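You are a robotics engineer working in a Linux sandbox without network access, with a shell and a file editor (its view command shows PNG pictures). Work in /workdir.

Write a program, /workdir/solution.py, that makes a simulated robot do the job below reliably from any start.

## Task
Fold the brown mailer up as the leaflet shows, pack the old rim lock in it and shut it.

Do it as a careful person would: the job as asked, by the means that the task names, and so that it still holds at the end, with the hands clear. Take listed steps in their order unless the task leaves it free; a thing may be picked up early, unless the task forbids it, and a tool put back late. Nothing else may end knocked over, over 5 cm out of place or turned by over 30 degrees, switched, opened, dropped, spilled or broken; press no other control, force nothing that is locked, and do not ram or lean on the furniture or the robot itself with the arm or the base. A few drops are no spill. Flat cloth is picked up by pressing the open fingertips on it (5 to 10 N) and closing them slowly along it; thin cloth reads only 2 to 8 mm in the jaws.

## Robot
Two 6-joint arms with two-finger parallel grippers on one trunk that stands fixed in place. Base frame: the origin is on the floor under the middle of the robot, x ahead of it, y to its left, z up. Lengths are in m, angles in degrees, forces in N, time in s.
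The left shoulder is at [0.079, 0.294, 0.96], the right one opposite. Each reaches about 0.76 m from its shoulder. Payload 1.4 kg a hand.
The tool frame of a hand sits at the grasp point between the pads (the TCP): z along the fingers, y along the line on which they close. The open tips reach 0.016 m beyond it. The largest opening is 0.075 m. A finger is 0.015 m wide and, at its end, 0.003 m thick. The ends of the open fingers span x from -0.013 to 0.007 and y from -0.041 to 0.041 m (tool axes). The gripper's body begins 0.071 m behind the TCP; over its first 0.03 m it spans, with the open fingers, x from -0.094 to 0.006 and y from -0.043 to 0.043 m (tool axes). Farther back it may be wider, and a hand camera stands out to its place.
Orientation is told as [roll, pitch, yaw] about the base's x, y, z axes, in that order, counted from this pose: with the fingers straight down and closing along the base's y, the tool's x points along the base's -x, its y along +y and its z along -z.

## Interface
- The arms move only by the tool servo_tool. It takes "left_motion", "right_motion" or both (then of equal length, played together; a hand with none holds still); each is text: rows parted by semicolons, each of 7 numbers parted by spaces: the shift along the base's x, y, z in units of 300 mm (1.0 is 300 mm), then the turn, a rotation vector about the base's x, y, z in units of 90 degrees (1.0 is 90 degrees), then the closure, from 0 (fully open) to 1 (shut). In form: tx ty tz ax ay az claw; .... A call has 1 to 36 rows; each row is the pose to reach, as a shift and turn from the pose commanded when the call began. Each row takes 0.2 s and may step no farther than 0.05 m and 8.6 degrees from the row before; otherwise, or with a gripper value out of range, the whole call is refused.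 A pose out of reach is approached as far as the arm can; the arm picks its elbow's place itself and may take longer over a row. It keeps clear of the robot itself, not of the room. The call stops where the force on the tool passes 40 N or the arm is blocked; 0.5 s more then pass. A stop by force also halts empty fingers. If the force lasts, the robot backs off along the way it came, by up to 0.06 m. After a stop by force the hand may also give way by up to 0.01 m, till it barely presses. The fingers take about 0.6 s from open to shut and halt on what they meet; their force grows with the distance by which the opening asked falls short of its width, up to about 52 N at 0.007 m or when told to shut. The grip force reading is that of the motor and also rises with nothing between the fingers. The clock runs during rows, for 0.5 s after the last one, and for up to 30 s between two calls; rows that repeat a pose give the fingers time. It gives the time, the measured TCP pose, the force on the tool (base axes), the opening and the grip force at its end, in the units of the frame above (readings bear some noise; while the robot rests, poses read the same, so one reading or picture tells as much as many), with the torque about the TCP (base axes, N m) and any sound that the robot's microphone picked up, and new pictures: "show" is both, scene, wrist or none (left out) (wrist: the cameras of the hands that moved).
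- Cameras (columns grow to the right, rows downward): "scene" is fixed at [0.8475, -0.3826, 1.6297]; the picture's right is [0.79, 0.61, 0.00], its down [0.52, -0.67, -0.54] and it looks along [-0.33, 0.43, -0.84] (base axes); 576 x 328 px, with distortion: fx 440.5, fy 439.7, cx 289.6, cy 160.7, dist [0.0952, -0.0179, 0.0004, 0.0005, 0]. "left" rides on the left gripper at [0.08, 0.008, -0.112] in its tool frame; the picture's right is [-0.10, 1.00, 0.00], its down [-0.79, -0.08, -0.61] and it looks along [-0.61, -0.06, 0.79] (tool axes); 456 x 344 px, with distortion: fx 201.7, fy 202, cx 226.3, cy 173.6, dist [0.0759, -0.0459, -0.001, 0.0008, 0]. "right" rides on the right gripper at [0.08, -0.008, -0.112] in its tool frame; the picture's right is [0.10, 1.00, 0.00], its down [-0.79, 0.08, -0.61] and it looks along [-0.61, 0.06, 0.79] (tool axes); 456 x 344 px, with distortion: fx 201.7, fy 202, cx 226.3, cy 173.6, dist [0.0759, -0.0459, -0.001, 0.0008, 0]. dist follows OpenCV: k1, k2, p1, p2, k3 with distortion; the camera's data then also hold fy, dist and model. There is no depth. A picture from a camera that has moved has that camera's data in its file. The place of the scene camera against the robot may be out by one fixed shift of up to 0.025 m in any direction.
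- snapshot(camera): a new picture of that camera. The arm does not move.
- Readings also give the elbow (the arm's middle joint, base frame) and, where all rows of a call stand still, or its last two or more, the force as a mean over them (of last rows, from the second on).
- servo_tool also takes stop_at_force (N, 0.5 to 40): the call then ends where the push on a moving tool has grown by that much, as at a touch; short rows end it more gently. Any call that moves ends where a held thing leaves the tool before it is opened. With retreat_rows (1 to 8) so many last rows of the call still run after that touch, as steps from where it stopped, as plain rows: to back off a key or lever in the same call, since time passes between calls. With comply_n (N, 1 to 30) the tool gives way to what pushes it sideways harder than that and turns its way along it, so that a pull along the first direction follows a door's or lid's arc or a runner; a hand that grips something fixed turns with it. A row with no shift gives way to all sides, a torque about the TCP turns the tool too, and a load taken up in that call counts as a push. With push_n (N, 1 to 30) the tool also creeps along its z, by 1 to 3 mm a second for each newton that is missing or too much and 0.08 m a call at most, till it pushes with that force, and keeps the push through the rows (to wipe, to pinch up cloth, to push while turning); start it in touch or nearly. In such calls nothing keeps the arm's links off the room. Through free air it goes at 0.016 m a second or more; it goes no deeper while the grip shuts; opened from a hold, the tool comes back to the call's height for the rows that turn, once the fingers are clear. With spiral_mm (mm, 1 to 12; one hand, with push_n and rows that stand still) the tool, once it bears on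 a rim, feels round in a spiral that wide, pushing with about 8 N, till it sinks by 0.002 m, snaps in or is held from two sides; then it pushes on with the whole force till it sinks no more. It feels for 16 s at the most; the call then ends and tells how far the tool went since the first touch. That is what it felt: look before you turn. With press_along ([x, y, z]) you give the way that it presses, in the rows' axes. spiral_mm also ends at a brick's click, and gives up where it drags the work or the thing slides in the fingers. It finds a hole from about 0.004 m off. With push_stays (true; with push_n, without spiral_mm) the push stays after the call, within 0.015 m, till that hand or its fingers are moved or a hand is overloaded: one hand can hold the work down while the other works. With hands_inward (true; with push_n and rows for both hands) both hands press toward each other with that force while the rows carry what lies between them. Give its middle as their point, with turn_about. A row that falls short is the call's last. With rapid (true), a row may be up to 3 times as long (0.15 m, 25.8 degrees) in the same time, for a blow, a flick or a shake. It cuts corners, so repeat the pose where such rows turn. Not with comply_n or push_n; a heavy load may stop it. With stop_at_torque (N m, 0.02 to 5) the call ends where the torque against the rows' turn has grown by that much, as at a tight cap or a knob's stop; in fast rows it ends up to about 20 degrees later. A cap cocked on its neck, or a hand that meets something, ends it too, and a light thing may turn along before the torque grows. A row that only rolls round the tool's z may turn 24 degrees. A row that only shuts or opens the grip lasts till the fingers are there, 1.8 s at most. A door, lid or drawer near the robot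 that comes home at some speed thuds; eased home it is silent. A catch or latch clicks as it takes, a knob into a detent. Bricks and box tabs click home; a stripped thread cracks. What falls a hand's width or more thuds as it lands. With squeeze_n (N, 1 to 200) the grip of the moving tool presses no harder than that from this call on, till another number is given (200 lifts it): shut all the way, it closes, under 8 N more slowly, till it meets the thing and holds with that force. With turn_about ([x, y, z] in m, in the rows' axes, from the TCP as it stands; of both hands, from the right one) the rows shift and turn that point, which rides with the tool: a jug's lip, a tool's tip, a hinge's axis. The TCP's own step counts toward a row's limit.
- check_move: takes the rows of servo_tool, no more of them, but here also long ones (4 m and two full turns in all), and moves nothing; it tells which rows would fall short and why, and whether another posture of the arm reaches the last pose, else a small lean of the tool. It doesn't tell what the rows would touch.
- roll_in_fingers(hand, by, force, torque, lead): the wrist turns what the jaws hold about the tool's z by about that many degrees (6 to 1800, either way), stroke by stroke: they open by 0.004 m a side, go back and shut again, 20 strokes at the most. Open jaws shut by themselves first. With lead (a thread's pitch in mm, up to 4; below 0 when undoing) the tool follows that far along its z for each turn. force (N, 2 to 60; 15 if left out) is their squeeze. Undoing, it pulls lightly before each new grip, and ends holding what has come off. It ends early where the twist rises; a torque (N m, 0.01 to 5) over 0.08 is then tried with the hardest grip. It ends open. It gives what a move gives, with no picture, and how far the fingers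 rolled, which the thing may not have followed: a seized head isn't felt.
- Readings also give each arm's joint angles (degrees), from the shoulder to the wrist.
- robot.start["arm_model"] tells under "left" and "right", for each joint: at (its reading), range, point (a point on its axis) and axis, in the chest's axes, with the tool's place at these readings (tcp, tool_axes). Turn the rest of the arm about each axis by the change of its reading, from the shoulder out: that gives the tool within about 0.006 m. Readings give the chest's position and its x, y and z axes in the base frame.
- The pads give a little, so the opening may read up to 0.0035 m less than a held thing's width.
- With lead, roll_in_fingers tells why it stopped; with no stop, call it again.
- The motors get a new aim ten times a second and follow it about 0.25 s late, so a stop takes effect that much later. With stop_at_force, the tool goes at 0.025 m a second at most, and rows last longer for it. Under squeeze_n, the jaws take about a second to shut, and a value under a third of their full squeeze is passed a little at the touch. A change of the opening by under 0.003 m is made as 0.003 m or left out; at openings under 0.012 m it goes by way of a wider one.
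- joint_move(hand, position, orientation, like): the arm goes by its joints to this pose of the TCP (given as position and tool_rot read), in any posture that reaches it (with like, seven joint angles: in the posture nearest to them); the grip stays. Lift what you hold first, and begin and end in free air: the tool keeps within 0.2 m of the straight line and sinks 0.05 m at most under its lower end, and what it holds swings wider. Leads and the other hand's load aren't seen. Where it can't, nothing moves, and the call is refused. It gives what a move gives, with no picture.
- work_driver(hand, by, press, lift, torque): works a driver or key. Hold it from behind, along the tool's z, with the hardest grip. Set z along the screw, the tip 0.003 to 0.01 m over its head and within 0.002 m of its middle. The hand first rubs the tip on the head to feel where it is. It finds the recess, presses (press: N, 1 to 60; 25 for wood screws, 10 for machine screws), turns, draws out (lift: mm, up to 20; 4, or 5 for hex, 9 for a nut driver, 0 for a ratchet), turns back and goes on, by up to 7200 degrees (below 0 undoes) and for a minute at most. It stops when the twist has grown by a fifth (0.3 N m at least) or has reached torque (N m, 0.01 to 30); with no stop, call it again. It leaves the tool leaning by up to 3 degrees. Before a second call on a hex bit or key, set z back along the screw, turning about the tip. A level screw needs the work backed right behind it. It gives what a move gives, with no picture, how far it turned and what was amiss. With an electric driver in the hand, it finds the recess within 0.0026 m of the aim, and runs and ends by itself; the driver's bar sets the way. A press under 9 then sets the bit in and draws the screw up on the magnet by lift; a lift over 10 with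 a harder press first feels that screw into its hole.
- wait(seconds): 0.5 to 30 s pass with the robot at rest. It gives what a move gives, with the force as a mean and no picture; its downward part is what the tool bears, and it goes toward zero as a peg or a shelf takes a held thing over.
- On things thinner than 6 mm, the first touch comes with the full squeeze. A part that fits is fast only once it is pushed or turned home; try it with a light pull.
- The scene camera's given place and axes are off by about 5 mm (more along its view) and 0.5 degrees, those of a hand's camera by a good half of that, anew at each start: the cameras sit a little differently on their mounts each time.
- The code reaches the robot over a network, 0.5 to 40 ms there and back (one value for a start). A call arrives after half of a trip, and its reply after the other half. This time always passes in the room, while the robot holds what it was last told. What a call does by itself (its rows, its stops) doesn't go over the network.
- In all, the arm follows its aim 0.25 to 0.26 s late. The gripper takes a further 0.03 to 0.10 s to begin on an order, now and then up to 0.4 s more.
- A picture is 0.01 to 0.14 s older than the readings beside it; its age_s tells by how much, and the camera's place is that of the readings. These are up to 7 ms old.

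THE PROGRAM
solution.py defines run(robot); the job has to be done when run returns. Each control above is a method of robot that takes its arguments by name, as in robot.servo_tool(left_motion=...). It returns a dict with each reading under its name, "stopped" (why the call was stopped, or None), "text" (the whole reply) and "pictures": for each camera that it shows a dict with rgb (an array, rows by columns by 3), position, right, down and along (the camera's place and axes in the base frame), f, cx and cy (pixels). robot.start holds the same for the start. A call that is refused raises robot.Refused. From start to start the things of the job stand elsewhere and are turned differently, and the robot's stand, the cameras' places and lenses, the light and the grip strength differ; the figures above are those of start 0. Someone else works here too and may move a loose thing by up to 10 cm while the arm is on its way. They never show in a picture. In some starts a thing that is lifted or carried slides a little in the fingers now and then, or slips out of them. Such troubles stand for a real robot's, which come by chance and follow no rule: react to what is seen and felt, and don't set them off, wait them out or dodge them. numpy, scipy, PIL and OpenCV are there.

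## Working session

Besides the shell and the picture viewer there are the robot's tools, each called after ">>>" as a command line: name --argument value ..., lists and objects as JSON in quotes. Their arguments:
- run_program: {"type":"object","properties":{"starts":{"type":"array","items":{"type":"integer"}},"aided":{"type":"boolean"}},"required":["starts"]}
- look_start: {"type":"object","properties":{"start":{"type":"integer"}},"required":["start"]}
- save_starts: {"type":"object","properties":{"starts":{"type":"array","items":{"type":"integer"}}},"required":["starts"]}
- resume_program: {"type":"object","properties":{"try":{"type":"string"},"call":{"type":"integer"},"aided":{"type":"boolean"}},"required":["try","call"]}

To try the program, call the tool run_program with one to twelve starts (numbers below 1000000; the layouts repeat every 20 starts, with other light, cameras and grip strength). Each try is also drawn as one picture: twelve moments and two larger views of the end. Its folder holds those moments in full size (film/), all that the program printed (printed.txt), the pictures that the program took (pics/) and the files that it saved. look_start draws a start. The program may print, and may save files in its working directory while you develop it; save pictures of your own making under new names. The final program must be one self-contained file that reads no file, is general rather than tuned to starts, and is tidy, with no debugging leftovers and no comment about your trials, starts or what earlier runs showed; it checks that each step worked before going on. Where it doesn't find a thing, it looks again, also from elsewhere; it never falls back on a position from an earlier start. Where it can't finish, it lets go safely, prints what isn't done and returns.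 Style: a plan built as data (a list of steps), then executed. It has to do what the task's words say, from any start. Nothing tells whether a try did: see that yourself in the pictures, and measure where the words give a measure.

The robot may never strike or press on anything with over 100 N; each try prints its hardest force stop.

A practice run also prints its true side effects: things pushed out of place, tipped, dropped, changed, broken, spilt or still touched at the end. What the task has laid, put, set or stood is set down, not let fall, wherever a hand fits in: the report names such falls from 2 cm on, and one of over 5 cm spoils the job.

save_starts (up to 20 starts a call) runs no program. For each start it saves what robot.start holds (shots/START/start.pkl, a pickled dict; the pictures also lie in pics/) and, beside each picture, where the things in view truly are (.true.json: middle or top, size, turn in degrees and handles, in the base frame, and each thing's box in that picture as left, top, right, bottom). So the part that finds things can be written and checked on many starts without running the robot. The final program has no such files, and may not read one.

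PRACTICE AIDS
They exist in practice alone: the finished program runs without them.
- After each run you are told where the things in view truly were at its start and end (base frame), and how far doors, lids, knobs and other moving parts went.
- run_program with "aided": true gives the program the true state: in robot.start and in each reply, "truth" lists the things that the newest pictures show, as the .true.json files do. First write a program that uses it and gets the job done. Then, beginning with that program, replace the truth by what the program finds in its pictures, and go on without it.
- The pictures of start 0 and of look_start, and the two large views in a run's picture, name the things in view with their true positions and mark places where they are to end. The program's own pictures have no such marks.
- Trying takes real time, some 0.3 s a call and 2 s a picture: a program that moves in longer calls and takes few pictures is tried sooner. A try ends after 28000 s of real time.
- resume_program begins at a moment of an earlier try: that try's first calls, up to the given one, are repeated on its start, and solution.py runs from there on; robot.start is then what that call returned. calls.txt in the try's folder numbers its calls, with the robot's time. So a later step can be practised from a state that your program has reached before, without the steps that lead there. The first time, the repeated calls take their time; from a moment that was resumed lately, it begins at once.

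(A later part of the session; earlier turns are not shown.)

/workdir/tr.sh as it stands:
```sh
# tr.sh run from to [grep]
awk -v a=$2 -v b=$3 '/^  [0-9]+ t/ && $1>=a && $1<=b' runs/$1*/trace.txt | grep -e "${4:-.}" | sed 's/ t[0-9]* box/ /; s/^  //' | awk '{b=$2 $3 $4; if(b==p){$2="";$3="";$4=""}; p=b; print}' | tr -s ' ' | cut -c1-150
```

```bash
cd /workdir && cat src/moves.py src/card.py
```

```text
# ---------------------------------------------------------------- the hands' moves, in the mailer's frame

FLIPS = (1, -1)
SET = 6.0
SWEEPS = [(180, 45, 1, 15), (160, 45, 1, 0), (200, 45, 1, 30), (180, 45, -1, 30), (135, 45, 1, -15)]
SWEPT = (0, 35, 65, 95, 115, 132)


def lifted(way, by=70):
    return way.slack().by(0, 0, by)


def lift_edge(u, hinge, radius, angles, axes, moment=190, depth=10, insist=0):
    """The flat of the fingers carries the free edge of a panel up, as it turns about a crease along u."""
    return [Way((u, hinge - radius * c + depth, radius * s - 5 - 1.3 * depth), axes, np.array([0, s, c]) * moment / radius,
                insist=insist) for c, s in zip(*cs(angles))]


def push_round(u, hinge, radius, angles, axes, moment=190, height=1.5, insist=0):
    """The fingertips push a panel round a crease along u."""
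    return [Way((u, hinge - radius * c - 4 * s, height + radius * s - 4 * c), axes, np.array([0, s, c]) * moment / radius,
                insist=insist) for c, s in zip(*cs(angles))]


def eased(ways):
    """Back along these waypoints, just clear of the card as it springs after the fingers."""
    return [way.slack().by(*unit(way.push) * -8) for way in ways[::-1]]


def pin(way, force, cost, **keeps):
    return Option([lifted(way, 90), lifted(way, 12), way, way.but(push=(0, 0, -force))], cost, **keeps)


def press(places, v, force, toward, leans, sways=(10, 30, -15)):
    """Ways to pin the card to the table with the fingertips, their flat lying along the creases."""
    return [pin(Way((u, v, 3), blade(toward, lean, flip, sway)), force, abs(sway - 10) / 20 + k, base=0)
            for u in places for k, lean in enumerate(leans) for flip in FLIPS for sway in sways]


def fingertip(u, v):
    """Ways to press on a flat thing with the shut fingers, so that it follows the hand over the table."""
    return [pin(Way((u, v, 3), hand(camera, sway, camera + 180)), 8, abs(sway - 15) / 10)
            for camera in range(0, 360, 45) for sway in (10, 25, 38, -15)]


def slides():
    """One hand only shifts the flat blank; it takes two, far apart, to turn it. It lags behind the fingers."""
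    left, right, lid, middle = fingertip(-120, 0), fingertip(120, 0), fingertip(0, 160), fingertip(0, 0)
    pairs = (left, right), (lid, right), (left, lid), (lid, middle), (middle, lid)
    return ([Grasp({arm: options}, 2, False, (0.78, 0.78, 1)) for arm in SIDE for options in (middle, lid)]
            + [Grasp(dict(zip(SIDE, pair)), 2 + k, True, (0.75, 0.75, 0.62)) for k, pair in enumerate(pairs)])


def pinch(places, force=0, lowest=15, v=FRONT - 5):
    """Ways to take the front wall between the fingers and to hold it upright, pressing down with a force."""
    options = []
    for u, flip, (sway, z) in itertools.product(places, FLIPS, ((10, 15), (30, 15), (-10, 15), (-20, 28), (42, 28))):
        z = max(z, lowest)
        breadth = (48 - z) * np.tan(np.radians([-max(sway, 0), 45 - sway])) + (-7, 5)
        if np.abs(u + flip * breadth).max() < 74:
            way = Way((u, v, z), blade(90, 0, flip, sway))
            wide, cost = way.but(gap=OPEN), abs(sway - 15) / 10 + (z - lowest) / 3
            options.append(Option([wide.by(0, 0, 90 - z), wide, way, way.but(push=(0, 0, -force))], cost, front=90))
    return options


def tows(lowest, v):
    return [Grasp({arm: [option]}, option.cost) for arm in SIDE for option in pinch((25, -25, 45, -45), 0, lowest, v)]


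def front_grips(side, force=6):
    """Pinches that leave one side of the mailer free."""
    return pinch((-25 * side, -44 * side, -58 * side), force)


def tipped(way, side, angle=13):
    return way.slack().about((-END * side, 0, 0), (0, -angle * side, 0))


def tipping_grips(side):
    options = front_grips(side, 10)
    for option in options:
        option.keys.append(tipped(option.ways[-1], side))
    return options


def from_below(places):
    """The ways in under the front wall, where it overhangs the table's edge."""
    for u, lean, flip, sway in itertools.product(places, (45, 32), FLIPS, (10, 25, -10, -25, 40)):
        axes, cost = blade(90, lean, flip, sway), abs(sway - 10) / 20 + (45 - lean) / 2
        above = Way((u, -111, 50), blade(90, 20, flip, sway))
        yield u, [above, above.by(0, 0, -68), Way((u, -90, -20), axes)], axes, cost


def break_back_crease(places):
    options = []
    for u, ways, axes, cost in from_below(places):
        up = lift_edge(u, BACK, 146.5, (10, 20, 31), axes) + lift_edge(u, BACK, 146.5, [44], axes, insist=3)
        options.append(Option(ways + up + eased(up[:3]) + [ways[0].by(0, 0, -35), ways[0]], cost))
    return options


def raise_front_wall(places):
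    options = []
    for u, ways, axes, cost in from_below(places):
        over = push_round(u, FRONT, 37, (55, 75, 95, 115), axes, insist=7)
        ways += lift_edge(u, FRONT, 47.5, (10, 25), axes) + lift_edge(u, FRONT, 47.5, [42], axes, insist=5)
        ways += over[:-1] + [over[-1].but(stay=3)] + eased(over[:-1])
        options.append(Option(ways + [Way((u, -95, 35), axes), Way((u, -100, 70), axes)], cost))
    return options


def back_wall(places):
    """The fingers first swing the lid up by its edge, then come in low behind it and push the wall far past square."""
    options = []
    for u, lean, flip, sway in itertools.product(places, (45, 30), FLIPS, (10, 30, -15)):
        axes = blade(90, lean, flip, sway)
        low, up = Way((u, -260, 13), axes), push_round(u, FRONT, 165, (78, 95, 112), axes)
        over = push_round(u, FRONT, 38, (65, 90, 112, 132, 150, 166), axes, insist=16)
        ways = [low.by(0, -5, 97), low, *lift_edge(u, FRONT, 185, (14, 30, 47, 62), axes), *up, *eased(up[:2])]
        ways += [low.by(0, 70, 110), low.by(0, 45, 0), low.by(0, 160, 3), *over[:-1], over[-1].but(stay=2 * SET)]
        ways += [*eased(over[2:5]), Way((u, -70, 60), axes), Way((u, -115, 110), axes), Way((u, -135, 210), axes)]
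        options.append(Option(ways, (45 - lean) / 10 + abs(sway - 10) / 20).mirror(y=-1))
    return options


def sweep(axes, start, angles):
    """The shut fingers sweep a flap round an upright crease at the front right, far past square, so that it stays in."""
    ways = [Way(start, axes).by(50, 0, 60), Way(start, axes)]
    for angle, c, s in zip(angles, *cs(angles)):
        ways.append(Way((85 + 32 * c, FRONT + 32 * s, 16), axes, np.array([-s, c, 0]) * 1.5 * (angle > -10)))
    return ways[:-1] + [ways[-1].but(insist=4, stay=SET), ways[-2].slack().by(25, -5, 45), ways[-2].slack().by(80, 0, 85)]


def front_ear(side):
    shapes = SWEEPS + [(180, 30, 1, 15), (160, 30, 1, 0), (135, 30, 1, -15), (200, 30, 1, 22)]
    return [Option(sweep(blade(*shape), (112, -90, 16), (-45, *SWEPT)), k / 4).mirror(side) for k, shape in enumerate(shapes)]


def back_sweeps():
    return [sweep(blade(*shape), (100, -108, 16), (-72, -40, *SWEPT)) for shape in SWEEPS + [(200, 45, -1, 15)]]


def back_ear(side):
    """The sweep bends the back wall outward, where its ears would prop the side walls, so it is pushed upright again."""
    options = []
    for k, ways in enumerate(back_sweeps()):
        behind, round_back = ways[1].but(at=(80, FRONT - 30, 16)), [way.slack() for way in ways[-4:2:-1]]
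        against = behind.but(at=(78, FRONT - 5, 16), push=(0, 2.5, 0))
        options.append(Option(ways[:-2] + round_back + [behind, *[against] * 3, behind, ways[0]], k / 4).mirror(side, -1))
    return options


def side_wall(side):
    """The fingers raise a side flap, roll its inner wall over, and squeeze the two walls together."""
    options = []
    for lean, sway in itertools.product((45, 30), (30, 20, 40)):
        def axes(now):
            return blade(90, now, 1, sway)
        ways = [Way((-15, -235, 80), axes(lean)), Way((-15, -215, 7), axes(lean)), Way((-15, -163, 7), axes(lean))]
        ways += lift_edge(0, -END, 102, (35, 50, 65), axes(lean), 110, 18)
        ways += push_round(0, -END, 86, (80, 92), axes(30), 110)
        for way, gap in zip(push_round(0, -END, 38, (120, 150, 180), axes(20), 110, 49.7), (0, 30, 52)):
            ways.append(way.but(gap=gap, finger=1))
        last = ways[-1]
        ways += [last.but(at=(0, -54, 36), axes=axes(10), push=(0, -2, -3)),
                 last.but(at=(0, -60, 20), axes=axes(0), push=(0, -2.5, -2))]
        ways.append(Way((0, -85, 24), axes(0)))
        options.append(Option([way.on((0, 0, 90)) for way in ways], (45 - lean) / 10 + abs(sway - 30) / 10).mirror(side))
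        options[-1].keys.append(lifted(options[-1].ways[-1], 60))
    return options


def lock_grasp(flip, sway, floor=(0, 0, 0), gap=OPEN):
    """Down onto the lock from above, the fingers closing across its width."""
    way = Way(floor, blade(90, 0, flip, sway), gap=gap).by(0, 0, 4)
    return Option([way.by(0, 0, 75), way.by(0, 0, 30), way], abs(sway - 15) / 10)


def loaded(way):
    return way.but(gap=0, push=(0, 0, LOCK_WEIGHT))


def lid_pinch(places, force=6):
    """Ways to take the lid between the fingers from above and to hold it upright."""
    options = []
    for u, flip, sway in itertools.product(places, FLIPS, (10, 30, -10)):
        way = Way((u, BACK, 126), blade(90, 0, flip, sway))
        wide = way.by(0, 22, 0).but(gap=OPEN)
        options.append(Option([wide.by(0, 0, 85), wide, way, way.but(push=(0, 0, -force))], abs(sway - 15) / 10, lid=0))
    return options


def wing(side):
    return [Option([way.by(-8, 0, 90).but(push=2 * way.push) for way in ways], k / 4).mirror(side, -1)
            for k, ways in enumerate(back_sweeps())]


def on_lid(lid, tuck, along, out):
    """The point `along` the tuck flap from its crease (below 0: along the lid) and `out` from its middle plane."""
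    (c, s), (fc, fs) = cs(lid), cs(lid + tuck * (along > 0))
    return np.array([0, BACK - 95.5 * s - along * fs + out * fc, 49.5 + 95.5 * c + along * fc + out * fs])


def corner(sway):
    """How far a fingertip's corner reaches beyond its middle."""
    return 7.5 * abs(cs(sway)[1])


def kink_tuck():
    """The fingers take the tuck flap and turn it forward. Pressed down and leaning back, the lid keeps the tray from tipping."""
    options = []
    for flip, sway in itertools.product(FLIPS, (10, 25, -10, 40)):
        def at(lid, tuck, force=0):
            return Way(on_lid(lid, tuck, 18 + corner(sway), 0), blade(90, lid + tuck, flip, sway), (0, 0, -force))
        wide, last = at(0, 0).but(gap=OPEN), at(-16, 66).but(gap=36)
        options.append(Option([wide.by(0, 0, 50), wide, at(0, 0), at(-14, 5, 3), at(-28, 22, 6), at(-37, 52, 7), at(-35, 86, 8),
                               at(-33, 114, 8).but(insist=1, stay=3), at(-27, 92, 5), at(-16, 66), last,
                               last.by(*last.axes[:, 2] * -50)], abs(sway - 15) / 10))
    return options


def shut_lid():
    """One finger brings the lid forward and the other folds the tuck flap. Astride both, they lead it in behind the front wall."""
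    options = []
    for flip, sway in itertools.product(FLIPS, (10, 25, -10, 40)):
        def astride(lid, tuck, lean, inward=0.0, onward=0.0):
            point, (c, s), (fc, fs) = on_lid(lid, tuck, 33, 1.5), cs(lean), cs(tuck)
            push = inward * unit([0, BACK, 49.5] - point) + onward * unit(on_lid(lid + 1, tuck, 33, 1.5) - point)
            gap = (1.5 + 33 * fs - 1.5 * fc) / cs(lid - lean)[0]
            return Way(point - corner(sway) * np.array([0, s, -c]), blade(90, lean, flip, sway), push, gap, -flip, 4 * (tuck > 110))

        def behind(lid, lean, gap, force, depth=28):
            c, s = cs(lid)
            return Way(on_lid(lid, 0, -depth, 1.5), blade(90, lean, flip, sway), (0, -force * c, -force * s), gap, flip)
        over, last = astride(6, 61, -30, 0, 1.3).but(gap=39), behind(90, 0, 55, 0)
        first = over.slack().by(0, 68, 0)
        ways = [first.by(0, 0, 50), first.but(insist=1), over.by(0, 30, 0), over, astride(7, 78, -27, 2, 1.5).but(gap=39),
                astride(8, 92, -24, 3, 1.6).but(gap=39), astride(10, 106, -20, 3.6, 1.7).but(gap=39),
                astride(14, 116, -16, 3.4, 1.9), astride(26, 116, -4, 2.4, 2.6),
                astride(38, 116, 8, 1.5, 3.4), astride(50, 116, 20, 0.9, 3.9), astride(60, 116, 30, 0.5, 3.9),
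                astride(70, 116, 40, 0.3, 3.1), behind(72, 5, 48, 3), behind(82, 0, 55, 4), behind(90, 0, 55, 6),
                last.by(0, 0, 25), last.by(0, 0, 80)]
        options.append(Option(ways, abs(sway - 15) / 10))
        options[-1].keys += ways[-6:-2]
    return options


# ---------------------------------------------------------------- the things, in mm: u along the mailer, v toward its lid

CARD = 2.9
FRONT, BACK, END = -49.5, 49.5, 88.2
HALVES = {'left': -1, 'right': 1}


def both(*half):
    return list(half) + [(-u, v) for u, v in half[::-1]]


def blank():
    """Each panel's parent, a point on its crease, the crease's direction, and its outline when flat."""
    panels = {
        'base': (None, (0, BACK), (-1, 0), both((END, FRONT), (END, BACK))),
        'front': ('base', (0, FRONT), (-1, 0), both((85, FRONT), (85, -97), (10, -97), (7, -90), (2, -87))),
        'back': ('base', (0, BACK), (1, 0), both((85, BACK), (85, 97.6))),
        'lid': ('back', (0, 97.6), (1, 0), both((77, 97.6), (77, 193.1))),
        'tuck': ('lid', (0, 193.1), (1, 0), both((73, 193.1), (73, 216), (70, 226), (63, 233), (53, 236))),
    }
    ear = [(85, 52.5), (127, 52.5), (131, 56), (131, 80), (106, 95), (85, 96.5)]
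    for half, s in HALVES.items():
        for name, parent, u, corners in (
                ('front ear', 'front', 85, [(u, -v) for u, v in ear]),
                ('back ear', 'back', 85, ear),
                ('outer', 'base', END, [(END, -50.5), (136.4, -50.5), (136.4, 50.5), (END, 50.5)]),
                ('top', half + ' outer', 136.4, [(136.4, -47), (143, -47), (143, 47), (136.4, 47)]),
                ('inner', half + ' top', 143, [(143, -46.5), (190, -44.5), (190, -9), (193, -8), (193, 8), (190, 9),
                                               (190, 44.5), (143, 46.5)]),
                ('wing', 'lid', 77, [(77, 100), (86, 101.5), (96, 110), (106, 124), (116, 142), (116, 173), (77, 187)])):
            panels[f'{half} {name}'] = (parent, (s * u, 0), (0, -s), [(s * a, b) for a, b in corners])
    return panels


LOCK_SIZE, LOCK_WEIGHT, LEAFLET_SIZE = (0.105, 0.056, 0.02), 4.0, (0.43, 0.2, 0.27, 65)
LOCK = {'bottom': (None, (0, 0), (1, 0), both((46.5, -27), (46.5, 27))),
        'side': ('bottom', (0, 27), (1, 0), both((46.5, 27), (46.5, 45))),
        'top': ('side', (0, 45), (1, 0), both((46.5, 45), (46.5, 99)))}
LEAFLET = {'face': (None, (0, -96), (1, 0), both((210, -96), (210, 201)))}


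def rim(corners, step):
    """For points along an outline: the point, and 1 mm from it along the outline, outward and off the panel."""
    corners = np.column_stack([corners, np.zeros(len(corners))])
    sense, points = np.sign(cv2.contourArea(corners[:, :2].astype(np.float32), oriented=True)), []
    for a, b in zip(corners, np.roll(corners, -1, 0)):
        count, along = round(math.dist(a, b) / step), unit(b - a)
        points += [a + (b - a) * (k + 0.5) / count + [(0, 0, 0), along, sense * np.cross(along, (0, 0, 1)), (0, 0, 1)]
                   for k in range(count)]
    return np.array(points)


def spread(corners, step):
    """Points over a panel and along its outline, about `step` apart."""
    corners = np.array(corners, np.float32)
    ranges = [np.arange(low + step / 2, high, step) for low, high in zip(corners.min(0), corners.max(0))]
    points = [p for p in itertools.product(*ranges) if cv2.pointPolygonTest(corners, p, False) > 0]
    for a, b in zip(corners, np.roll(corners, -1, 0)):
        points += list(np.linspace(a, b, 1 + int(math.dist(a, b) / step), endpoint=False))
    return np.column_stack([points, np.zeros(len(points))])


class Thing:
    """Flat panels joined by creases. Its state is x and y in mm, the yaw, and the angle of each crease."""

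    def __init__(self, panels, **angles):
        self.panels, self.slot = panels, {name: k + 3 for k, name in enumerate(panels)}
        self.state = np.array([0, 0, 0] + [angles.get(name, 0) for name in panels], float)
        self.rims, self.dots, self.faces = ([make(panel[3], step) for panel in panels.values()]
                                            for make, step in ((rim, 8), (spread, 30), (spread, 999)))

    def __getitem__(self, name):
        return self.state[self.slot[name]]

    def __setitem__(self, name, angle):
        self.state[self.slot[name]] = angle

    def bend(self, angles):
        for name, angle in angles.items():
            self[name] = angle

    @property
    def pose(self):
        return self.state[:3] / (1000, 1000, 1)

    @pose.setter
    def pose(self, pose):
        self.state[:3] = np.multiply(pose, (1000, 1000, 1))

    def parts(self, points, state):
        """Points given panel by panel on the flat, as they lie in the base frame in this state."""
        turns = turn([np.multiply((*panel[2], 0), angle) for panel, angle in zip(self.panels.values(), state[3:])])
        frames, parts = {None: (spin(2, state[2]), np.array([*state[:2], 1000 * TABLE + CARD / 2]))}, []
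        for (name, (parent, point, _, _)), own, some in zip(self.panels.items(), turns, points):
            (m, shift), point = frames[parent], np.array([*point, 0.0])
            m, shift = frames[name] = m @ own, shift + m @ (point - own @ point)
            parts.append((some @ m.T + shift) / 1000)
        return parts

    def shown(self):
        return self.parts(self.faces, self.state)

    def cloud(self):
        return np.concatenate(self.parts(self.dots, self.state))

    def own_cloud(self):
        return np.concatenate(self.parts(self.dots, np.r_[0, 0, 0, self.state[3:]]))

    def pairs(self, inset, every=1):
        """Points just inside and just outside of each edge, in the thing's own frame."""
        points = np.concatenate(self.parts(self.rims, np.r_[0, 0, 0, self.state[3:]]))[::every]
        return points[:, :1] + (points[:, 2:3] - points[:, :1]) * [[-inset], [inset]]
```

```bash
cd /workdir && grep -n "MARK\|^ >" runs/081_start32/out.txt | tail -24 | cut -c1-100 | tr '\n' ';'; echo; grep -n "MARK\|^ >" runs/081_start24/out.txt | tail -24 | cut -c1-100 | tr '\n' ';'
```

```text
37:MARK 146 t254 stage 1;44: > break the back crease: right m18 opt 23/3;48:MARK 204 t341 stage 2;49: > raise the front wall: right m17 opt 23/3;53:MARK 248 t395 stage 3;54: > raise the back wall: left m25 opt 18/2;58:MARK 294 t469 stage 4;63: > fold the left back ear in: left m25 opt 3/4;67:MARK 339 t556 stage 4;68: > fold the right back ear in: right m25 opt 3/0;72:MARK 364 t608 stage 4;73: > fold the left front ear in: left m25 opt 0/4;77:MARK 392 t652 stage 4;78: > fold the right front ear in: right m25 opt 6/17;82:MARK 419 t696 stage 5;83: > roll the left side wall over: left m25 opt 0/13;87:MARK 473 t778 stage 5;89: > roll the left side wall over: left m25 opt 0/13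;93:MARK 532 t860 stage 5;95: > roll the left side wall over: left m25 opt 0/13;99:MARK 591 t944 stage 5;101: > roll the left side wall over: left m25 opt 0/13;105:MARK 649 t1030 stage 5;107: > roll the left side wall over: left m25 opt 0/13;
19:MARK 207 t309 stage 3;20: > raise the back wall: left m21 opt 12/2;23:MARK 258 t389 stage 3;24: > raise the back wall: left m22 opt 0/2;25:MARK 313 t471 stage 4;30:MARK 329 t508 stage 4;35:MARK 348 t544 stage 4;40: > fold the left back ear in: left m25 opt 5/4;43:MARK 396 t632 stage 4;47: > fold the right back ear in: right m25 opt 3/0;50:MARK 442 t713 stage 4;51: > fold the left front ear in: left m21 opt 6/12;55:MARK 470 t763 stage 4;56: > fold the right front ear in: right m14 opt 6/9;60:MARK 497 t808 stage 5;61: > roll the left side wall over: left m25 opt 4/13;65:MARK 549 t890 stage 5;67: > roll the left side wall over: left m25 opt 4/13;71:MARK 608 t976 stage 5;73: > roll the left side wall over: left m25 opt 4/13;79:MARK 669 t1064 stage 5;81: > roll the left side wall over: left m25 opt 4/13;85:MARK 725 t1146 stage 5;87: > roll the left side wall over: left m25 opt 4/13;
```

View /workdir/runs/081_start32/film.png

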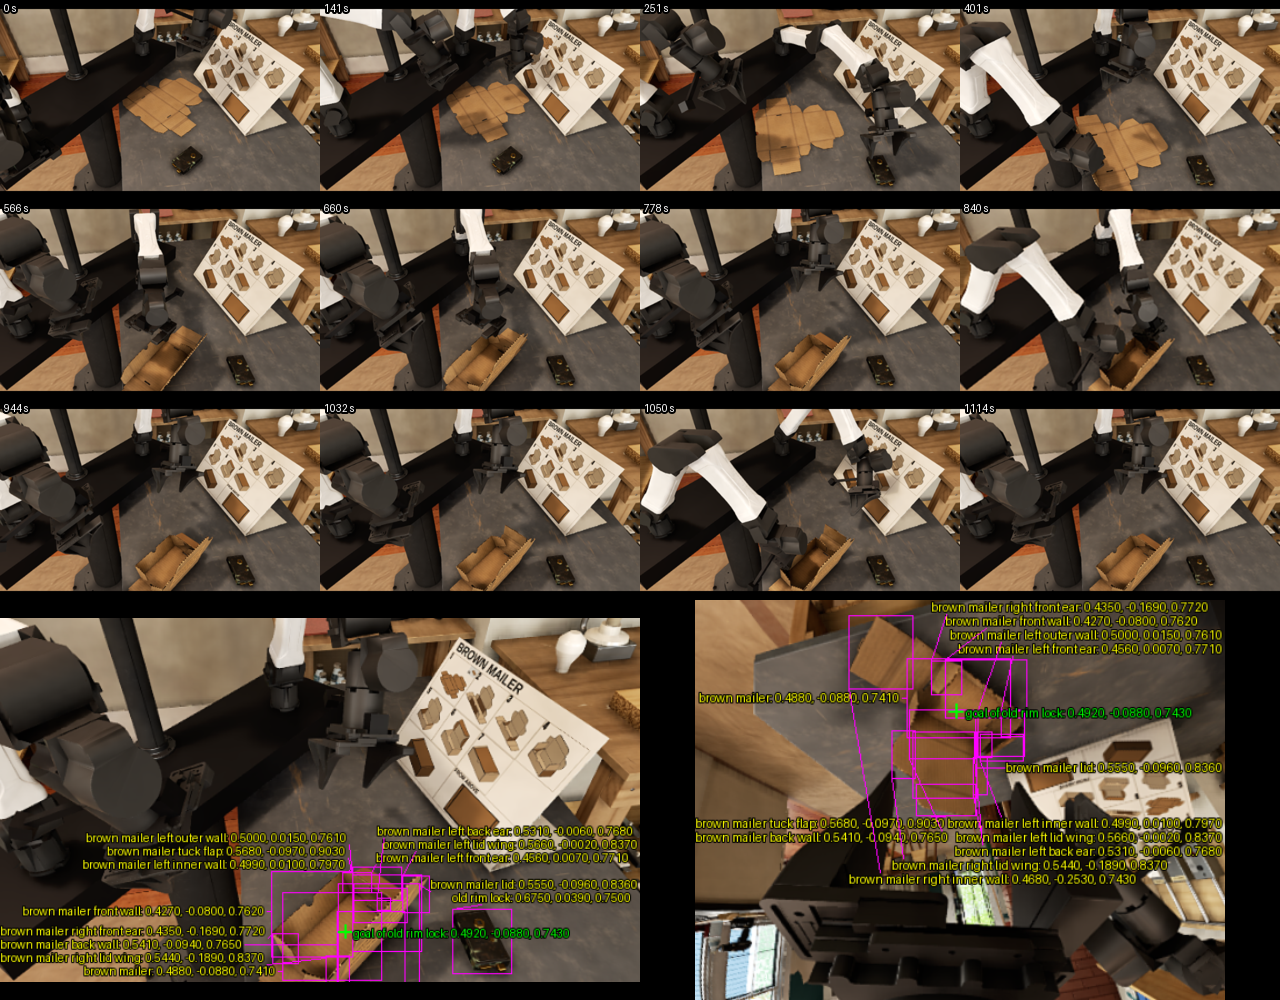

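```bash
cd /workdir && bash tr.sh 081_start32 262 475 | grep -v "^[0-9]* *|[lr]([-0-9 ]*) e([-0-9 ]*) w[0-9]* *$" | cut -c1-140
```

```text
262 (368 -96 -32) |l(-41 53 40) e(-1 -15 6) w0 
263 |l(-41 61 38) e(-1 -7 4) w0 ba=77
265 |l(-40 67 36) e(0 -2 1) w0 ba=75
266 |l(-38 49 38) e(1 -3 -1) w0 |r(21 -17 3) e(-2 -1 0) w0 ba=81
270 |l(-40 45 33) e(-1 7 -5) w0 |r(21 -17 3) e(-2 -1 0) w0 ba=84
271 |l(-40 44 34) e(0 6 -5) w0 li=1
272 |l(-40 43 34) e(0 5 -5) w0 ba=87
274 |l(-39 41 34) e(0 3 -4) w0 ba=90
275 |l(-40 32 32) e(-1 6 -1) w0 |r(21 -17 3) e(-2 -1 0) w0 ba=107
276 |l(-40 29 31) e(-1 3 -1) w0 ba=112
277 |l(-39 27 30) e(-1 1 -2) w0 ba=117
278 |l(-40 20 25) e(-2 3 1) w0 |r(21 -17 3) e(-2 -1 0) w0 ba=134 lo=0 ro=0
279 |l(-40 20 25) e(-2 2 1) w0 li=-1
280 |l(-40 19 23) e(-2 7 8) w0 |r(21 -18 2) e(-2 -2 -1) w0 fr=51
281 |l(-41 18 22) e(-2 6 7) w0 ba=137 li=-4 lbe=-4 rbe=-4
282 |l(-41 18 21) e(-2 5 7) w0 lbe=-6 rbe=-6
283 |l(-40 17 21) e(-2 4 6) w0 ba=139 li=-7 lbe=-8 rbe=-8
285 |l(-41 16 20) e(-2 4 6) w0 li=-9 lbe=-12 rbe=-12
287 |l(-41 133 213) e(0 -1 3) w0 |r(22 -18 2) e(-1 -2 -1) w0 ba=82 li=-1 lbe=-1 rbe=-1
303 (371 -94 -33) |l(-30 -60 15) e(1 -1 0) w75 fr=47 ba=79
305 (374 -85 -32) |l(-31 -62 13) e(-1 6 -2) w2 fr=87 ba=77
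307 (451 -87 -91) |l(-18 -63 22) e(1 3 3) w2 fr=84 tilt=6
308 (452 -87 -91) |l(-19 -63 23) e(-1 1 1) w2 
309 (454 -88 -92) |l(-19 -65 21) e(-1 1 -1) w75 fr=60 tilt=0
322 (453 -87 -91) |r(23 -52 15) e(1 5 0) w2 fr=87
329 (453 -87 -92) |l(-68 17 17) e(0 0 1) w0 |r(24 -52 15) e(1 5 0) w2 ba=73 lbe=152
330 |l(-66 19 19) e(2 1 3) w0 lbe=157
331 (453 -87 -91) |l(-156 98 73) e(0 -2 -3) w0 |r(23 -53 15) e(1 5 0) w2 lbe=92
334 (455 -87 -91) |r(26 -56 12) e(3 -1 -2) w75 fr=60
347 (464 -87 -92) |l(-27 -64 14) e(1 4 -1) w2 fr=89
354 |r(56 25 17) e(-1 3 1) w0 |l(-27 -65 12) e(1 3 -3) w2 ba=75 rbe=128
356 (462 -87 -93) |r(140 112 75) e(2 0 -1) w0 |l(-27 -64 11) e(0 1 -4) w2 ba=82 rbe=75
358 (463 -87 -93) |l(-27 -65 13) e(0 1 1) w2 
359 (466 -87 -93) |l(-28 -69 8) e(-2 0 -3) w74 fr=60
372 (465 -87 -94) |r(21 -53 14) e(0 4 -1) w2 fr=87 ba=79
379 |l(-66 -38 16) e(3 -4 0) w0 |r(22 -53 13) e(0 4 -2) w2 lfe=134
382 |l(-68 -34 15) e(1 -1 -1) w0 lfe=131
384 |l(-158 -32 100) e(0 -1 -1) w0 |r(22 -53 13) e(0 4 -2) w2 lfe=75
387 (468 -87 -94) |r(23 -57 11) e(0 -1 -2) w75 fr=60
400 (472 -87 -95) |l(-60 -67 13) e(1 2 -2) w2 fr=89 ba=77
407 (473 -86 -94) |r(56 -35 14) e(0 -5 -2) w0 |l(-61 -67 12) e(1 2 -3) w2 rfe=154
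408 |r(56 -33 14) e(-1 -3 -2) w0 rfe=151
409 |r(56 -32 16) e(-1 -2 0) w0 rfe=148
411 (472 -87 -95) |r(145 -21 101) e(1 -1 0) w0 |l(-61 -67 12) e(1 2 -3) w2 rfe=86
414 (476 -87 -96) |l(-59 -72 13) e(0 1 1) w75 fr=60
426 (475 -86 -95) |r(38 -54 16) e(-1 3 1) w2 fr=88
432 (475 -88 -95) |r(42 -52 26) e(0 5 2) w2 ro=11 tilt=13
434 (475 -88 -96) |r(40 -54 15) e(2 3 0) w2 lo=14 lt=8 li=7 ro=1 tilt=0
435 (477 -90 -97) |l(-68 -11 26) e(2 1 6) w53 |r(39 -55 14) e(2 4 -1) w2 lfe=89 lbe=89 lo=88 lt=67 li=84
436 (476 -88 -97) |l(-87 -10 31) e(6 2 3) w9 lo=90 lt=65 li=114
438 |l(-85 -12 28) e(8 0 0) w11 lt=62
439 |l(-86 -18 3) e(7 -6 -7) w10 lt=59 li=120
440 |l(-89 -16 22) e(5 -4 -6) w19 ba=79 lt=55 li=117
441 |l(-87 -14 28) e(6 -1 0) w19 li=114
445 |l(-89 -13 30) e(4 0 2) w8 li=123
447 |l(-86 -16 26) e(7 -4 -2) w9 lt=59 li=120
449 |l(-90 -18 21) e(3 -6 -7) w19 lt=57
450 |l(-87 -14 29) e(6 -1 1) w19 lt=54 li=113
454 |l(-89 -12 31) e(4 0 3) w8 lt=57 li=123
455 (476 -87 -97) |l(-88 -12 31) e(4 0 3) w8 
456 |l(-86 -17 25) e(7 -5 -3) w9 lt=60 li=120
457 (476 -87 -96) |l(-86 -17 7) e(7 -6 -3) w9 lt=62 li=117
458 (476 -87 -97) |l(-89 -18 23) e(3 -6 -5) w18 lt=57
459 |l(-87 -15 27) e(5 -3 -1) w18 li=114
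460 |l(-86 -13 30) e(6 -1 2) w18 lt=55 li=112
463 (476 -87 -96) |l(-86 -12 62) e(-1 -2 -4) w0 lfe=86 lo=58 lt=36 li=74
464 |l(-82 -12 52) e(3 -2 1) w0 lt=39 li=80
465 (476 -87 -97) |l(-86 -13 89) e(0 -1 -2) w0 lo=52 lt=36 li=72
467 (477 -86 -97) |r(39 -53 16) e(-2 1 1) w2 
468 (480 -87 -96) |r(38 -57 14) e(-2 0 0) w75 fr=60 lfe=75
```

```bash
cd /workdir && for r in 081_start21 081_start25 081_start24 080_start23 080_start27; do echo "== $r"; grep -o "^  [0-9]* t[0-9]*\|ba=[0-9]*\|lt=[0-9]*\|click" runs/$r/trace.txt | tr '\n' ' ' | sed 's/  \([0-9]*\) t[0-9]* /\n\1 /g' | grep "ba=\|click" | sed 's/ba=//; s/ lt=[0-9]*//; s/ *$//; s/ /:/' | awk -F: '$2+0>60 || /click/' | tr '\n' ' ' | cut -c1-700; echo; grep "stroke miss" runs/$r/trace.txt | tr -d 'a-z\n' | tr -s ' '; echo; done
```

```text
== 081_start21
123:66 124:82 126:80 129:84 130:105 132:107 135:127 136:136 139:138 141:141 142:143 144:146 146:158 148:93 166:89 182:86 216:80 221:86 292:81 295:85 343:88 click 377:click 453:90 

 8 3 2 2 2 1 3 0 0 3 4
== 081_start25
123:68 124:78 127:73 128:71 129:86 132:108 133:111 135:131 138:136 141:139 143:142 145:145 147:147 148:156 149:158 150:93 168:89 192:87 261:80 263:87 317:click 349:89 click 399:91 504:88 523:91 

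 14 3 3 3 2 3 3 0 0 2 15 3
== 081_start24
219:66 220:74 222:69 225:79 230:100 231:104 233:107 234:131 239:136 242:139 244:142 246:144 249:147 251:86 274:92 275:89 276:87 279:93 284:112 289:136 294:139 297:142 300:144 303:146 306:86 362:83 386:69 388:75 411:72 430:68 434:76 450:74 505:72 519:74 lt=2 525:76 528:78 539:76 566:74 618:71 629:77 631:75 651:78 lt=3 660:75 679:73 735:71 746:79 747:77 769:79 775:76 

 4 4 9 12 2 2 2 2 0 3 4 2 3
== 080_start23
201:67 202:77 204:73 205:70 207:80 209:83 212:104 213:107 215:130 216:135 219:138 221:140 223:142 225:145 226:147 228:87 251:90 252:87 256:92 261:112 265:133 266:141 269:143 271:145 274:148 276:151 278:89 296:86 298:83 320:79 322:82 371:77 374:83 448:88 click 481:click 561:91 668:88 687:91 

 5 3 7 6 3 2 3 3 0 0 4 7 1
== 080_start27
189:67 190:75 192:72 193:68 195:80 197:99 199:103 201:109 202:129 203:136 205:138 208:142 210:144 212:147 213:153 214:158 215:92 233:89 250:87 257:81 360:89 384:85 388:88 click 441:click 506:91 616:88 635:91 

 10 4 3 2 2 2 2 0 0 3 19 2
```

```bash
cd /workdir && bash tr.sh 081_start24 232 250 | cut -c1-140; bash tr.sh 081_start24 290 345 | cut -c1-140
```

```text
232 (311 -88 -28) |l(-29 41 36) e(-1 2 -3) w0 
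233 |l(-29 40 36) e(-1 1 -2) w0 ba=107
234 |l(-29 29 29) e(-1 2 -3) w0 |r(38 -25 1) e(0 -2 -2) w0 ba=131
235 |l(-29 28 29) e(0 1 -3) w0
236 |l(-29 28 29) e(-1 1 -3) w0
237 |l(-29 28 29) e(-1 1 -3) w0
238 |l(-29 28 30) e(-1 1 -3) w0
239 |l(-29 27 27) e(-1 8 3) w0 |r(38 -25 1) e(0 -2 -2) w0 ba=136 li=-2 lbe=-3 rbe=-3
240 |l(-29 26 27) e(-1 7 3) w0 lbe=-6 rbe=-6
241 |l(-29 25 27) e(-1 7 3) w0 li=-5
242 (311 -89 -28) |l(-30 25 26) e(-1 6 2) w0 ba=139 lbe=-9 rbe=-9
243 (310 -89 -28) |l(-29 25 26) e(-1 5 2) w0 li=-7
244 (310 -89 -27) |l(-29 24 24) e(-1 9 9) w0 |r(39 -25 1) e(1 -3 -2) w0 ba=142 li=-10 lbe=-14 rbe=-14
245 |l(-29 24 24) e(-1 8 9) w0 fr=47 lbe=-17 rbe=-17
246 (310 -90 -27) |l(-29 24 23) e(-1 7 8) w0 ba=144 li=-13 lbe=-20 rbe=-20
247 |l(-30 23 22) e(-1 6 8) w0 lbe=-23 rbe=-23
248 |l(-30 23 22) e(-1 6 8) w0 li=-15
249 (310 -91 -27) |l(-30 22 22) e(-1 5 7) w0 ba=147 li=-18 lbe=-28 rbe=-28
250 |l(-30 22 22) e(-1 5 7) w0
290 (309 -90 -28) |l(31 28 29) e(-1 2 -4) w0 
291 |l(31 28 29) e(-1 2 -4) w0
292 |l(31 28 29) e(-1 2 -3) w0
293 |l(31 28 29) e(-1 2 -3) w0
294 |l(31 26 27) e(-2 9 3) w0 |r(32 -20 1) e(-2 -3 -2) w0 ba=139 li=-10
295 |l(31 25 26) e(-2 8 2) w0
296 |l(31 25 27) e(-1 8 3) w0 li=-12 lbe=-16 rbe=-16
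297 |l(31 24 26) e(-1 7 2) w0 ba=142
298 |l(31 24 26) e(-1 7 2) w0 lbe=-19 rbe=-19
299 |l(31 24 24) e(-2 12 10) w0 |r(32 -20 1) e(-2 -3 -2) w0 li=-16 lbe=-21 rbe=-21
300 |l(31 23 24) e(-2 11 9) w0 ba=144 lbe=-24 rbe=-24
301 |l(31 23 23) e(-2 10 8) w0 li=-19 lbe=-26 rbe=-26
302 |l(31 22 22) e(-2 10 8) w0
303 |l(31 22 22) e(-2 10 8) w0 ba=146
304 (309 -91 -28) |l(30 22 22) e(-2 9 8) w0 li=-21 lbe=-28 rbe=-28
305 |l(31 22 22) e(-2 9 8) w0
306 |l(29 135 208) e(-1 0 -2) w0 |r(32 -20 1) e(-2 -4 -2) w0 ba=86 li=-9 lbe=-14 rbe=-14
307 |l(-42 133 236) e(1 0 1) w75
308 |r(31 -18 4) e(0 1 3) w0
309 |r(31 -16 93) e(-2 0 0) w0
310 |r(-43 -67 253) e(0 -1 1) w75
317 |l(-158 165 247) e(1 0 1) w75
318 |r(-23 -55 88) e(-2 -1 -2) w75
322 |r(-24 -55 38) e(-2 0 23) w75
323 |r(-24 -55 38) e(-2 0 23) w75
325 |r(-24 -55 37) e(0 0 -1) w75
326 |r(-24 -55 37) e(0 0 -1) w75
327 |r(-18 -55 129) e(0 0 1) w75
328 |l(-160 166 246) e(0 1 0) w75
329 |r(20 -38 267) e(-1 0 1) w75
336 |l(-159 165 245) e(-1 0 -2) w75
337 |r(-21 -54 89) e(0 1 -1) w75
341 |r(-22 -55 37) e(0 -1 22) w75
342 |r(-22 -55 37) e(0 -1 22) w75
344 |r(-22 -55 37) e(0 0 0) w75
345 |r(-22 -55 37) e(0 0 0) w75
```

```bash
cd /workdir && cat lib.py | head -40; cat src/plan.py | sed -n 1,150p
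```

```text
import util,time,pickle,sys
from util import truth,start,save,grid
for f in ('core','rig','card','eye','plan','moves','job'): exec(compile(open('/workdir/src/%s.py'%f).read(),'/workdir/src/%s.py'%f,'exec'))
class R:
    def __init__(s,st): s.start=st
def draw(view,things=(),edge=None,cols=((0,255,0),(0,255,255),(255,0,255))):
    im=view.picture['rgb'].copy(); im[view.hidden>0]=im[view.hidden>0]*[.6,.6,.6]+[0,0,50]
    for t,c in zip(things,cols):
        for f in t.shown():
            p=view.project(f)
            if np.isfinite(p).all(): cv2.polylines(im,[(16*p.clip(-9999,9999)).astype(np.int32)],True,c,1,cv2.LINE_AA,4)
    if edge is not None:
        P=np.array([[*(edge[:2]*edge[2]+t*np.array([-edge[1],edge[0]])),TABLE] for t in np.arange(-.8,.8,.02)])
        for p in view.project(P):
            if np.isfinite(p).all() and abs(p).max()<999: cv2.circle(im,tuple(p.round().astype(int).tolist()),1,(255,0,0),-1)
    return im
def revive(run,n):
    import glob
    d=pickle.load(open(glob.glob('/workdir/runs/%s*/m%d.pkl'%(run,n))[0],'rb')); J=Job(R(d['start']))
    J.arms.__dict__.update(d['arms']); J.arms.aim={h:Way(**a) for h,a in d['aim'].items()}; J.eyes.__dict__.update(d['eyes']); J.edge=d['edge']; J.packed=d['packed']; J.crowded=d.get('crowded'); J.surveyed=True
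    for t,st in zip((J.mailer,J.lock,J.leaflet),d['things']): t.state=st
    return J,d
np.set_printoptions(precision=1,suppress=True,linewidth=160)


# ---------------------------------------------------------------- planning

AMPLE, ENOUGH = 25.0, 8.0
STEPS, LEG = (0.025, 0.025, 15.0), 0.06
NEIGHBOURS = [(1, 0, 0), (-1, 0, 0), (0, 1, 0), (0, -1, 0), (0, 0, 1), (0, 0, -1)]
LENS, SIGHT = np.array([0.08, 0, -0.112]), np.array([-0.34, 0, 0.94])
GAZES = np.array([hand(camera, lean, toward) for camera in range(0, 360, 30) for lean in (0, 15, 30, 45)
                  for toward in range(0, 360 if lean else 1, 30)])


def footprint(*half):
    """Points on the table within an outline, of which one half is given in mm."""
    return spread(both(*half), 50) / 1000 + (0, 0, TABLE)


BASE = footprint((88, -49), (88, 49))
WHOLE = footprint((110, -97), (193, -45), (193, 45), (131, 80), (116, 173), (73, 236))
WALLED = footprint((131, -65), (193, -45), (193, 45), (131, 80))
TRAY = footprint((92, -55), (105, 90))


class Option:
    """One way for a hand to do its part: waypoints in the frame of a thing, and how much less it is liked.

    A hand that holds the mailer `keeps` some creases at these angles."""

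    def __init__(self, ways, cost=0.0, **keeps):
        self.ways, self.cost, self.keeps = ways, cost, keeps
        picks = np.unique(np.linspace(0, len(ways) - 1, 9).round().astype(int))
        hardest = [way.but(push=way.push + way.insist * unit(way.push)) for way in ways if way.stay]
        self.keys, self.below = [ways[k] for k in picks] + hardest, [way for way in ways if way.at[2] < 0]

    def mirror(self, x=1, y=1):
        return Option([way.mirror(x, y) for way in self.ways], self.cost)


class Grasp:
    """The options of each hand that takes part in sliding the mailer, and whether they can turn it.

    The mailer `follows` this share of the hands' way along x, along y and in yaw."""

    def __init__(self, hands, cost, turns=True, follows=(1, 1, 1)):
        self.hands = {arm: tuple(options) for arm, options in hands.items()}
        self.cost, self.turns, self.follows = cost, turns, follows


def smoothed(route):
    """The poses of a route with its corners rounded."""
    route = np.array(route)
    route[:, 2] = np.unwrap(route[:, 2], period=360)
    for _ in range(3):
        route[1:-1] = (route[:-2] + 2 * route[1:-1] + route[2:]) / 4
    return route


def off_line(points, a, b):
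    """How far points lie from the line of sight from a to b."""
    along = np.clip(((points - a) * (b - a)).sum(-1, keepdims=True) / ((b - a) ** 2).sum(-1, keepdims=True), 0, 1)
    return np.linalg.norm(points - a - along * (b - a), axis=-1)


def spare(arm, ways, poses, card):
    """Room in mm between an arm at these waypoints, with what it may hold, and the mailer at each of the poses."""
    at = (limbs(arm, *stack(ways)) - (poses * (1, 1, 0))[:, None, None]) @ spin(2, poses[:, 2])[:, None]
    gaps = cKDTree(card).query(at, distance_upper_bound=0.1)[0] - np.maximum(RADII, 0.055)
    return np.minimum(1000 * gaps.min((1, 2)), AMPLE)


def bettered(best, *columns):
    """Row by row the better of two tables, whose first column is the score."""
    rows = np.column_stack(np.broadcast_arrays(*columns))
    return np.where(rows[:, :1] > best[:, :1], rows, best)


class Planner:
    """Finds where the mailer must lie, and which hand does what, for a step to be within reach."""

    def __init__(self, edge, blocks):
        self.edge, self.blocks = edge, blocks

    def inside(self, points):
        """How far points lie from the table's edge, in mm."""
        return 1000 * (points[..., :2] @ self.edge[:2] - self.edge[2])

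    def toll(self, poses, shape):
        """How much it is disliked that the mailer lies near other things, under the robot or over the table's edge."""
        points, over = placed(shape, poses), -self.inside(placed(BASE, poses)).min(-1)
        gaps = [1000 * block.distance(points).min(-1) for block in self.blocks] + [1000 * points[..., 0].min(-1) - 100]
        toll = np.maximum(15 - np.array(gaps), 0).sum(0) / 2 + np.maximum(over + 5, 0) / 10
        return toll + np.maximum(over - 40, 0) + np.maximum(45 - self.inside(points.mean(1)), 0)

    def grid(self, pose):
        """Poses all over the reachable table, with `pose` among them, and its index."""
        lines = [at + step * np.arange(math.ceil((low - at) / step), math.ceil((high - at) / step))
                 for at, step, low, high in zip(pose, STEPS, np.minimum(pose, (0.22, -0.25, pose[2] - 180)),
                                                np.maximum(pose + 1e-6, (0.6, 0.46, pose[2] + 179)))]
        index = tuple(np.abs(line - at).argmin() for line, at in zip(lines, pose))
        return np.stack(np.meshgrid(*lines, indexing='ij'), -1), index

    def trips(self, pose, shape, grasps, most=180):
        """The poses that the mailer can be slid to, what that costs, and a function that gives a trip's first leg."""
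        grid, start = self.grid(pose)
        poses = grid.reshape(-1, 3)
        tolls = self.toll(poses, shape)
        near = np.flatnonzero((tolls < 10 + tolls.reshape(grid.shape[:3])[start]) & (np.abs(poses[:, 2] - pose[2]) <= most))
        best = functools.cache(lambda arm, options: self.holds(arm, options, poses[near]).max(0))
        margins = np.array([np.min([best(*pair) for pair in grasp.hands.items()], 0) for grasp in grasps])
        toll = np.full((len(grasps), len(poses)), np.inf, np.float32)
        toll[:, near] = np.where(margins > 0, 0.5 + np.maximum(15 - margins, 0) / 5 + tolls[near] / 2, np.inf)
        toll = toll.reshape(-1, *grid.shape[:3])
        change, turning = np.array([(6 + grasp.cost, 0 if grasp.turns else np.inf) for grasp in grasps],
                                   np.float32).T[..., None, None, None]
        change = np.where(np.isfinite(toll), change, np.inf)
        cost, loose = np.full_like(toll, np.inf), np.full(grid.shape[:3], np.inf, np.float32)
        loose[start] = 0
        for _ in range(80):
            wide = np.pad(cost, ((0, 0), (1, 1), (1, 1), (0, 0)), constant_values=np.inf)
            before = np.minimum.reduce([wide[:, 2:, 1:-1], wide[:, :-2, 1:-1], wide[:, 1:-1, 2:], wide[:, 1:-1, :-2],
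                                        np.roll(cost, 1, 3) + turning, np.roll(cost, -1, 3) + turning, loose + change])
            if np.array_equal(cost, before + toll):
                break
            cost = before + toll
            loose = np.minimum(loose, cost.min(0))

        def first_leg(index, goal):
            at = np.unravel_index(index, loose.shape)
            while True:
                k, route = cost[(slice(None), *at)].argmin(), [goal]
                while True:
                    steps = [(at[0] + i, at[1] + j, (at[2] + n) % loose.shape[2]) for i, j, n in NEIGHBOURS
                             if 0 <= at[0] + i < loose.shape[0] and 0 <= at[1] + j < loose.shape[1]
                             and (grasps[k].turns or not n)]
                    step = min(steps, key=lambda entry: cost[k][entry])
                    if loose[at] + change[k][at] <= cost[k][step]:
                        break
                    at = step
                    route.insert(0, grid[at])
                if at == start:
                    return self.along(grasps[k], smoothed([pose, *(route[1:] or route)]))
                goal = grid[at]

        return poses, cost.min(0).ravel(), first_leg

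    def along(self, grasp, route):
        """The options of a grasp that take the mailer farthest along a route, the hands' route, and where it gets to."""
        route[:, 2] = route[:, 2] if grasp.turns else route[0, 2]
        route = np.array([np.interp(np.arange(0, len(route) - 0.9, 0.5), range(len(route)), line) for line in route.T]).T
        led = route[0] + (route - route[0]) / grasp.follows
```

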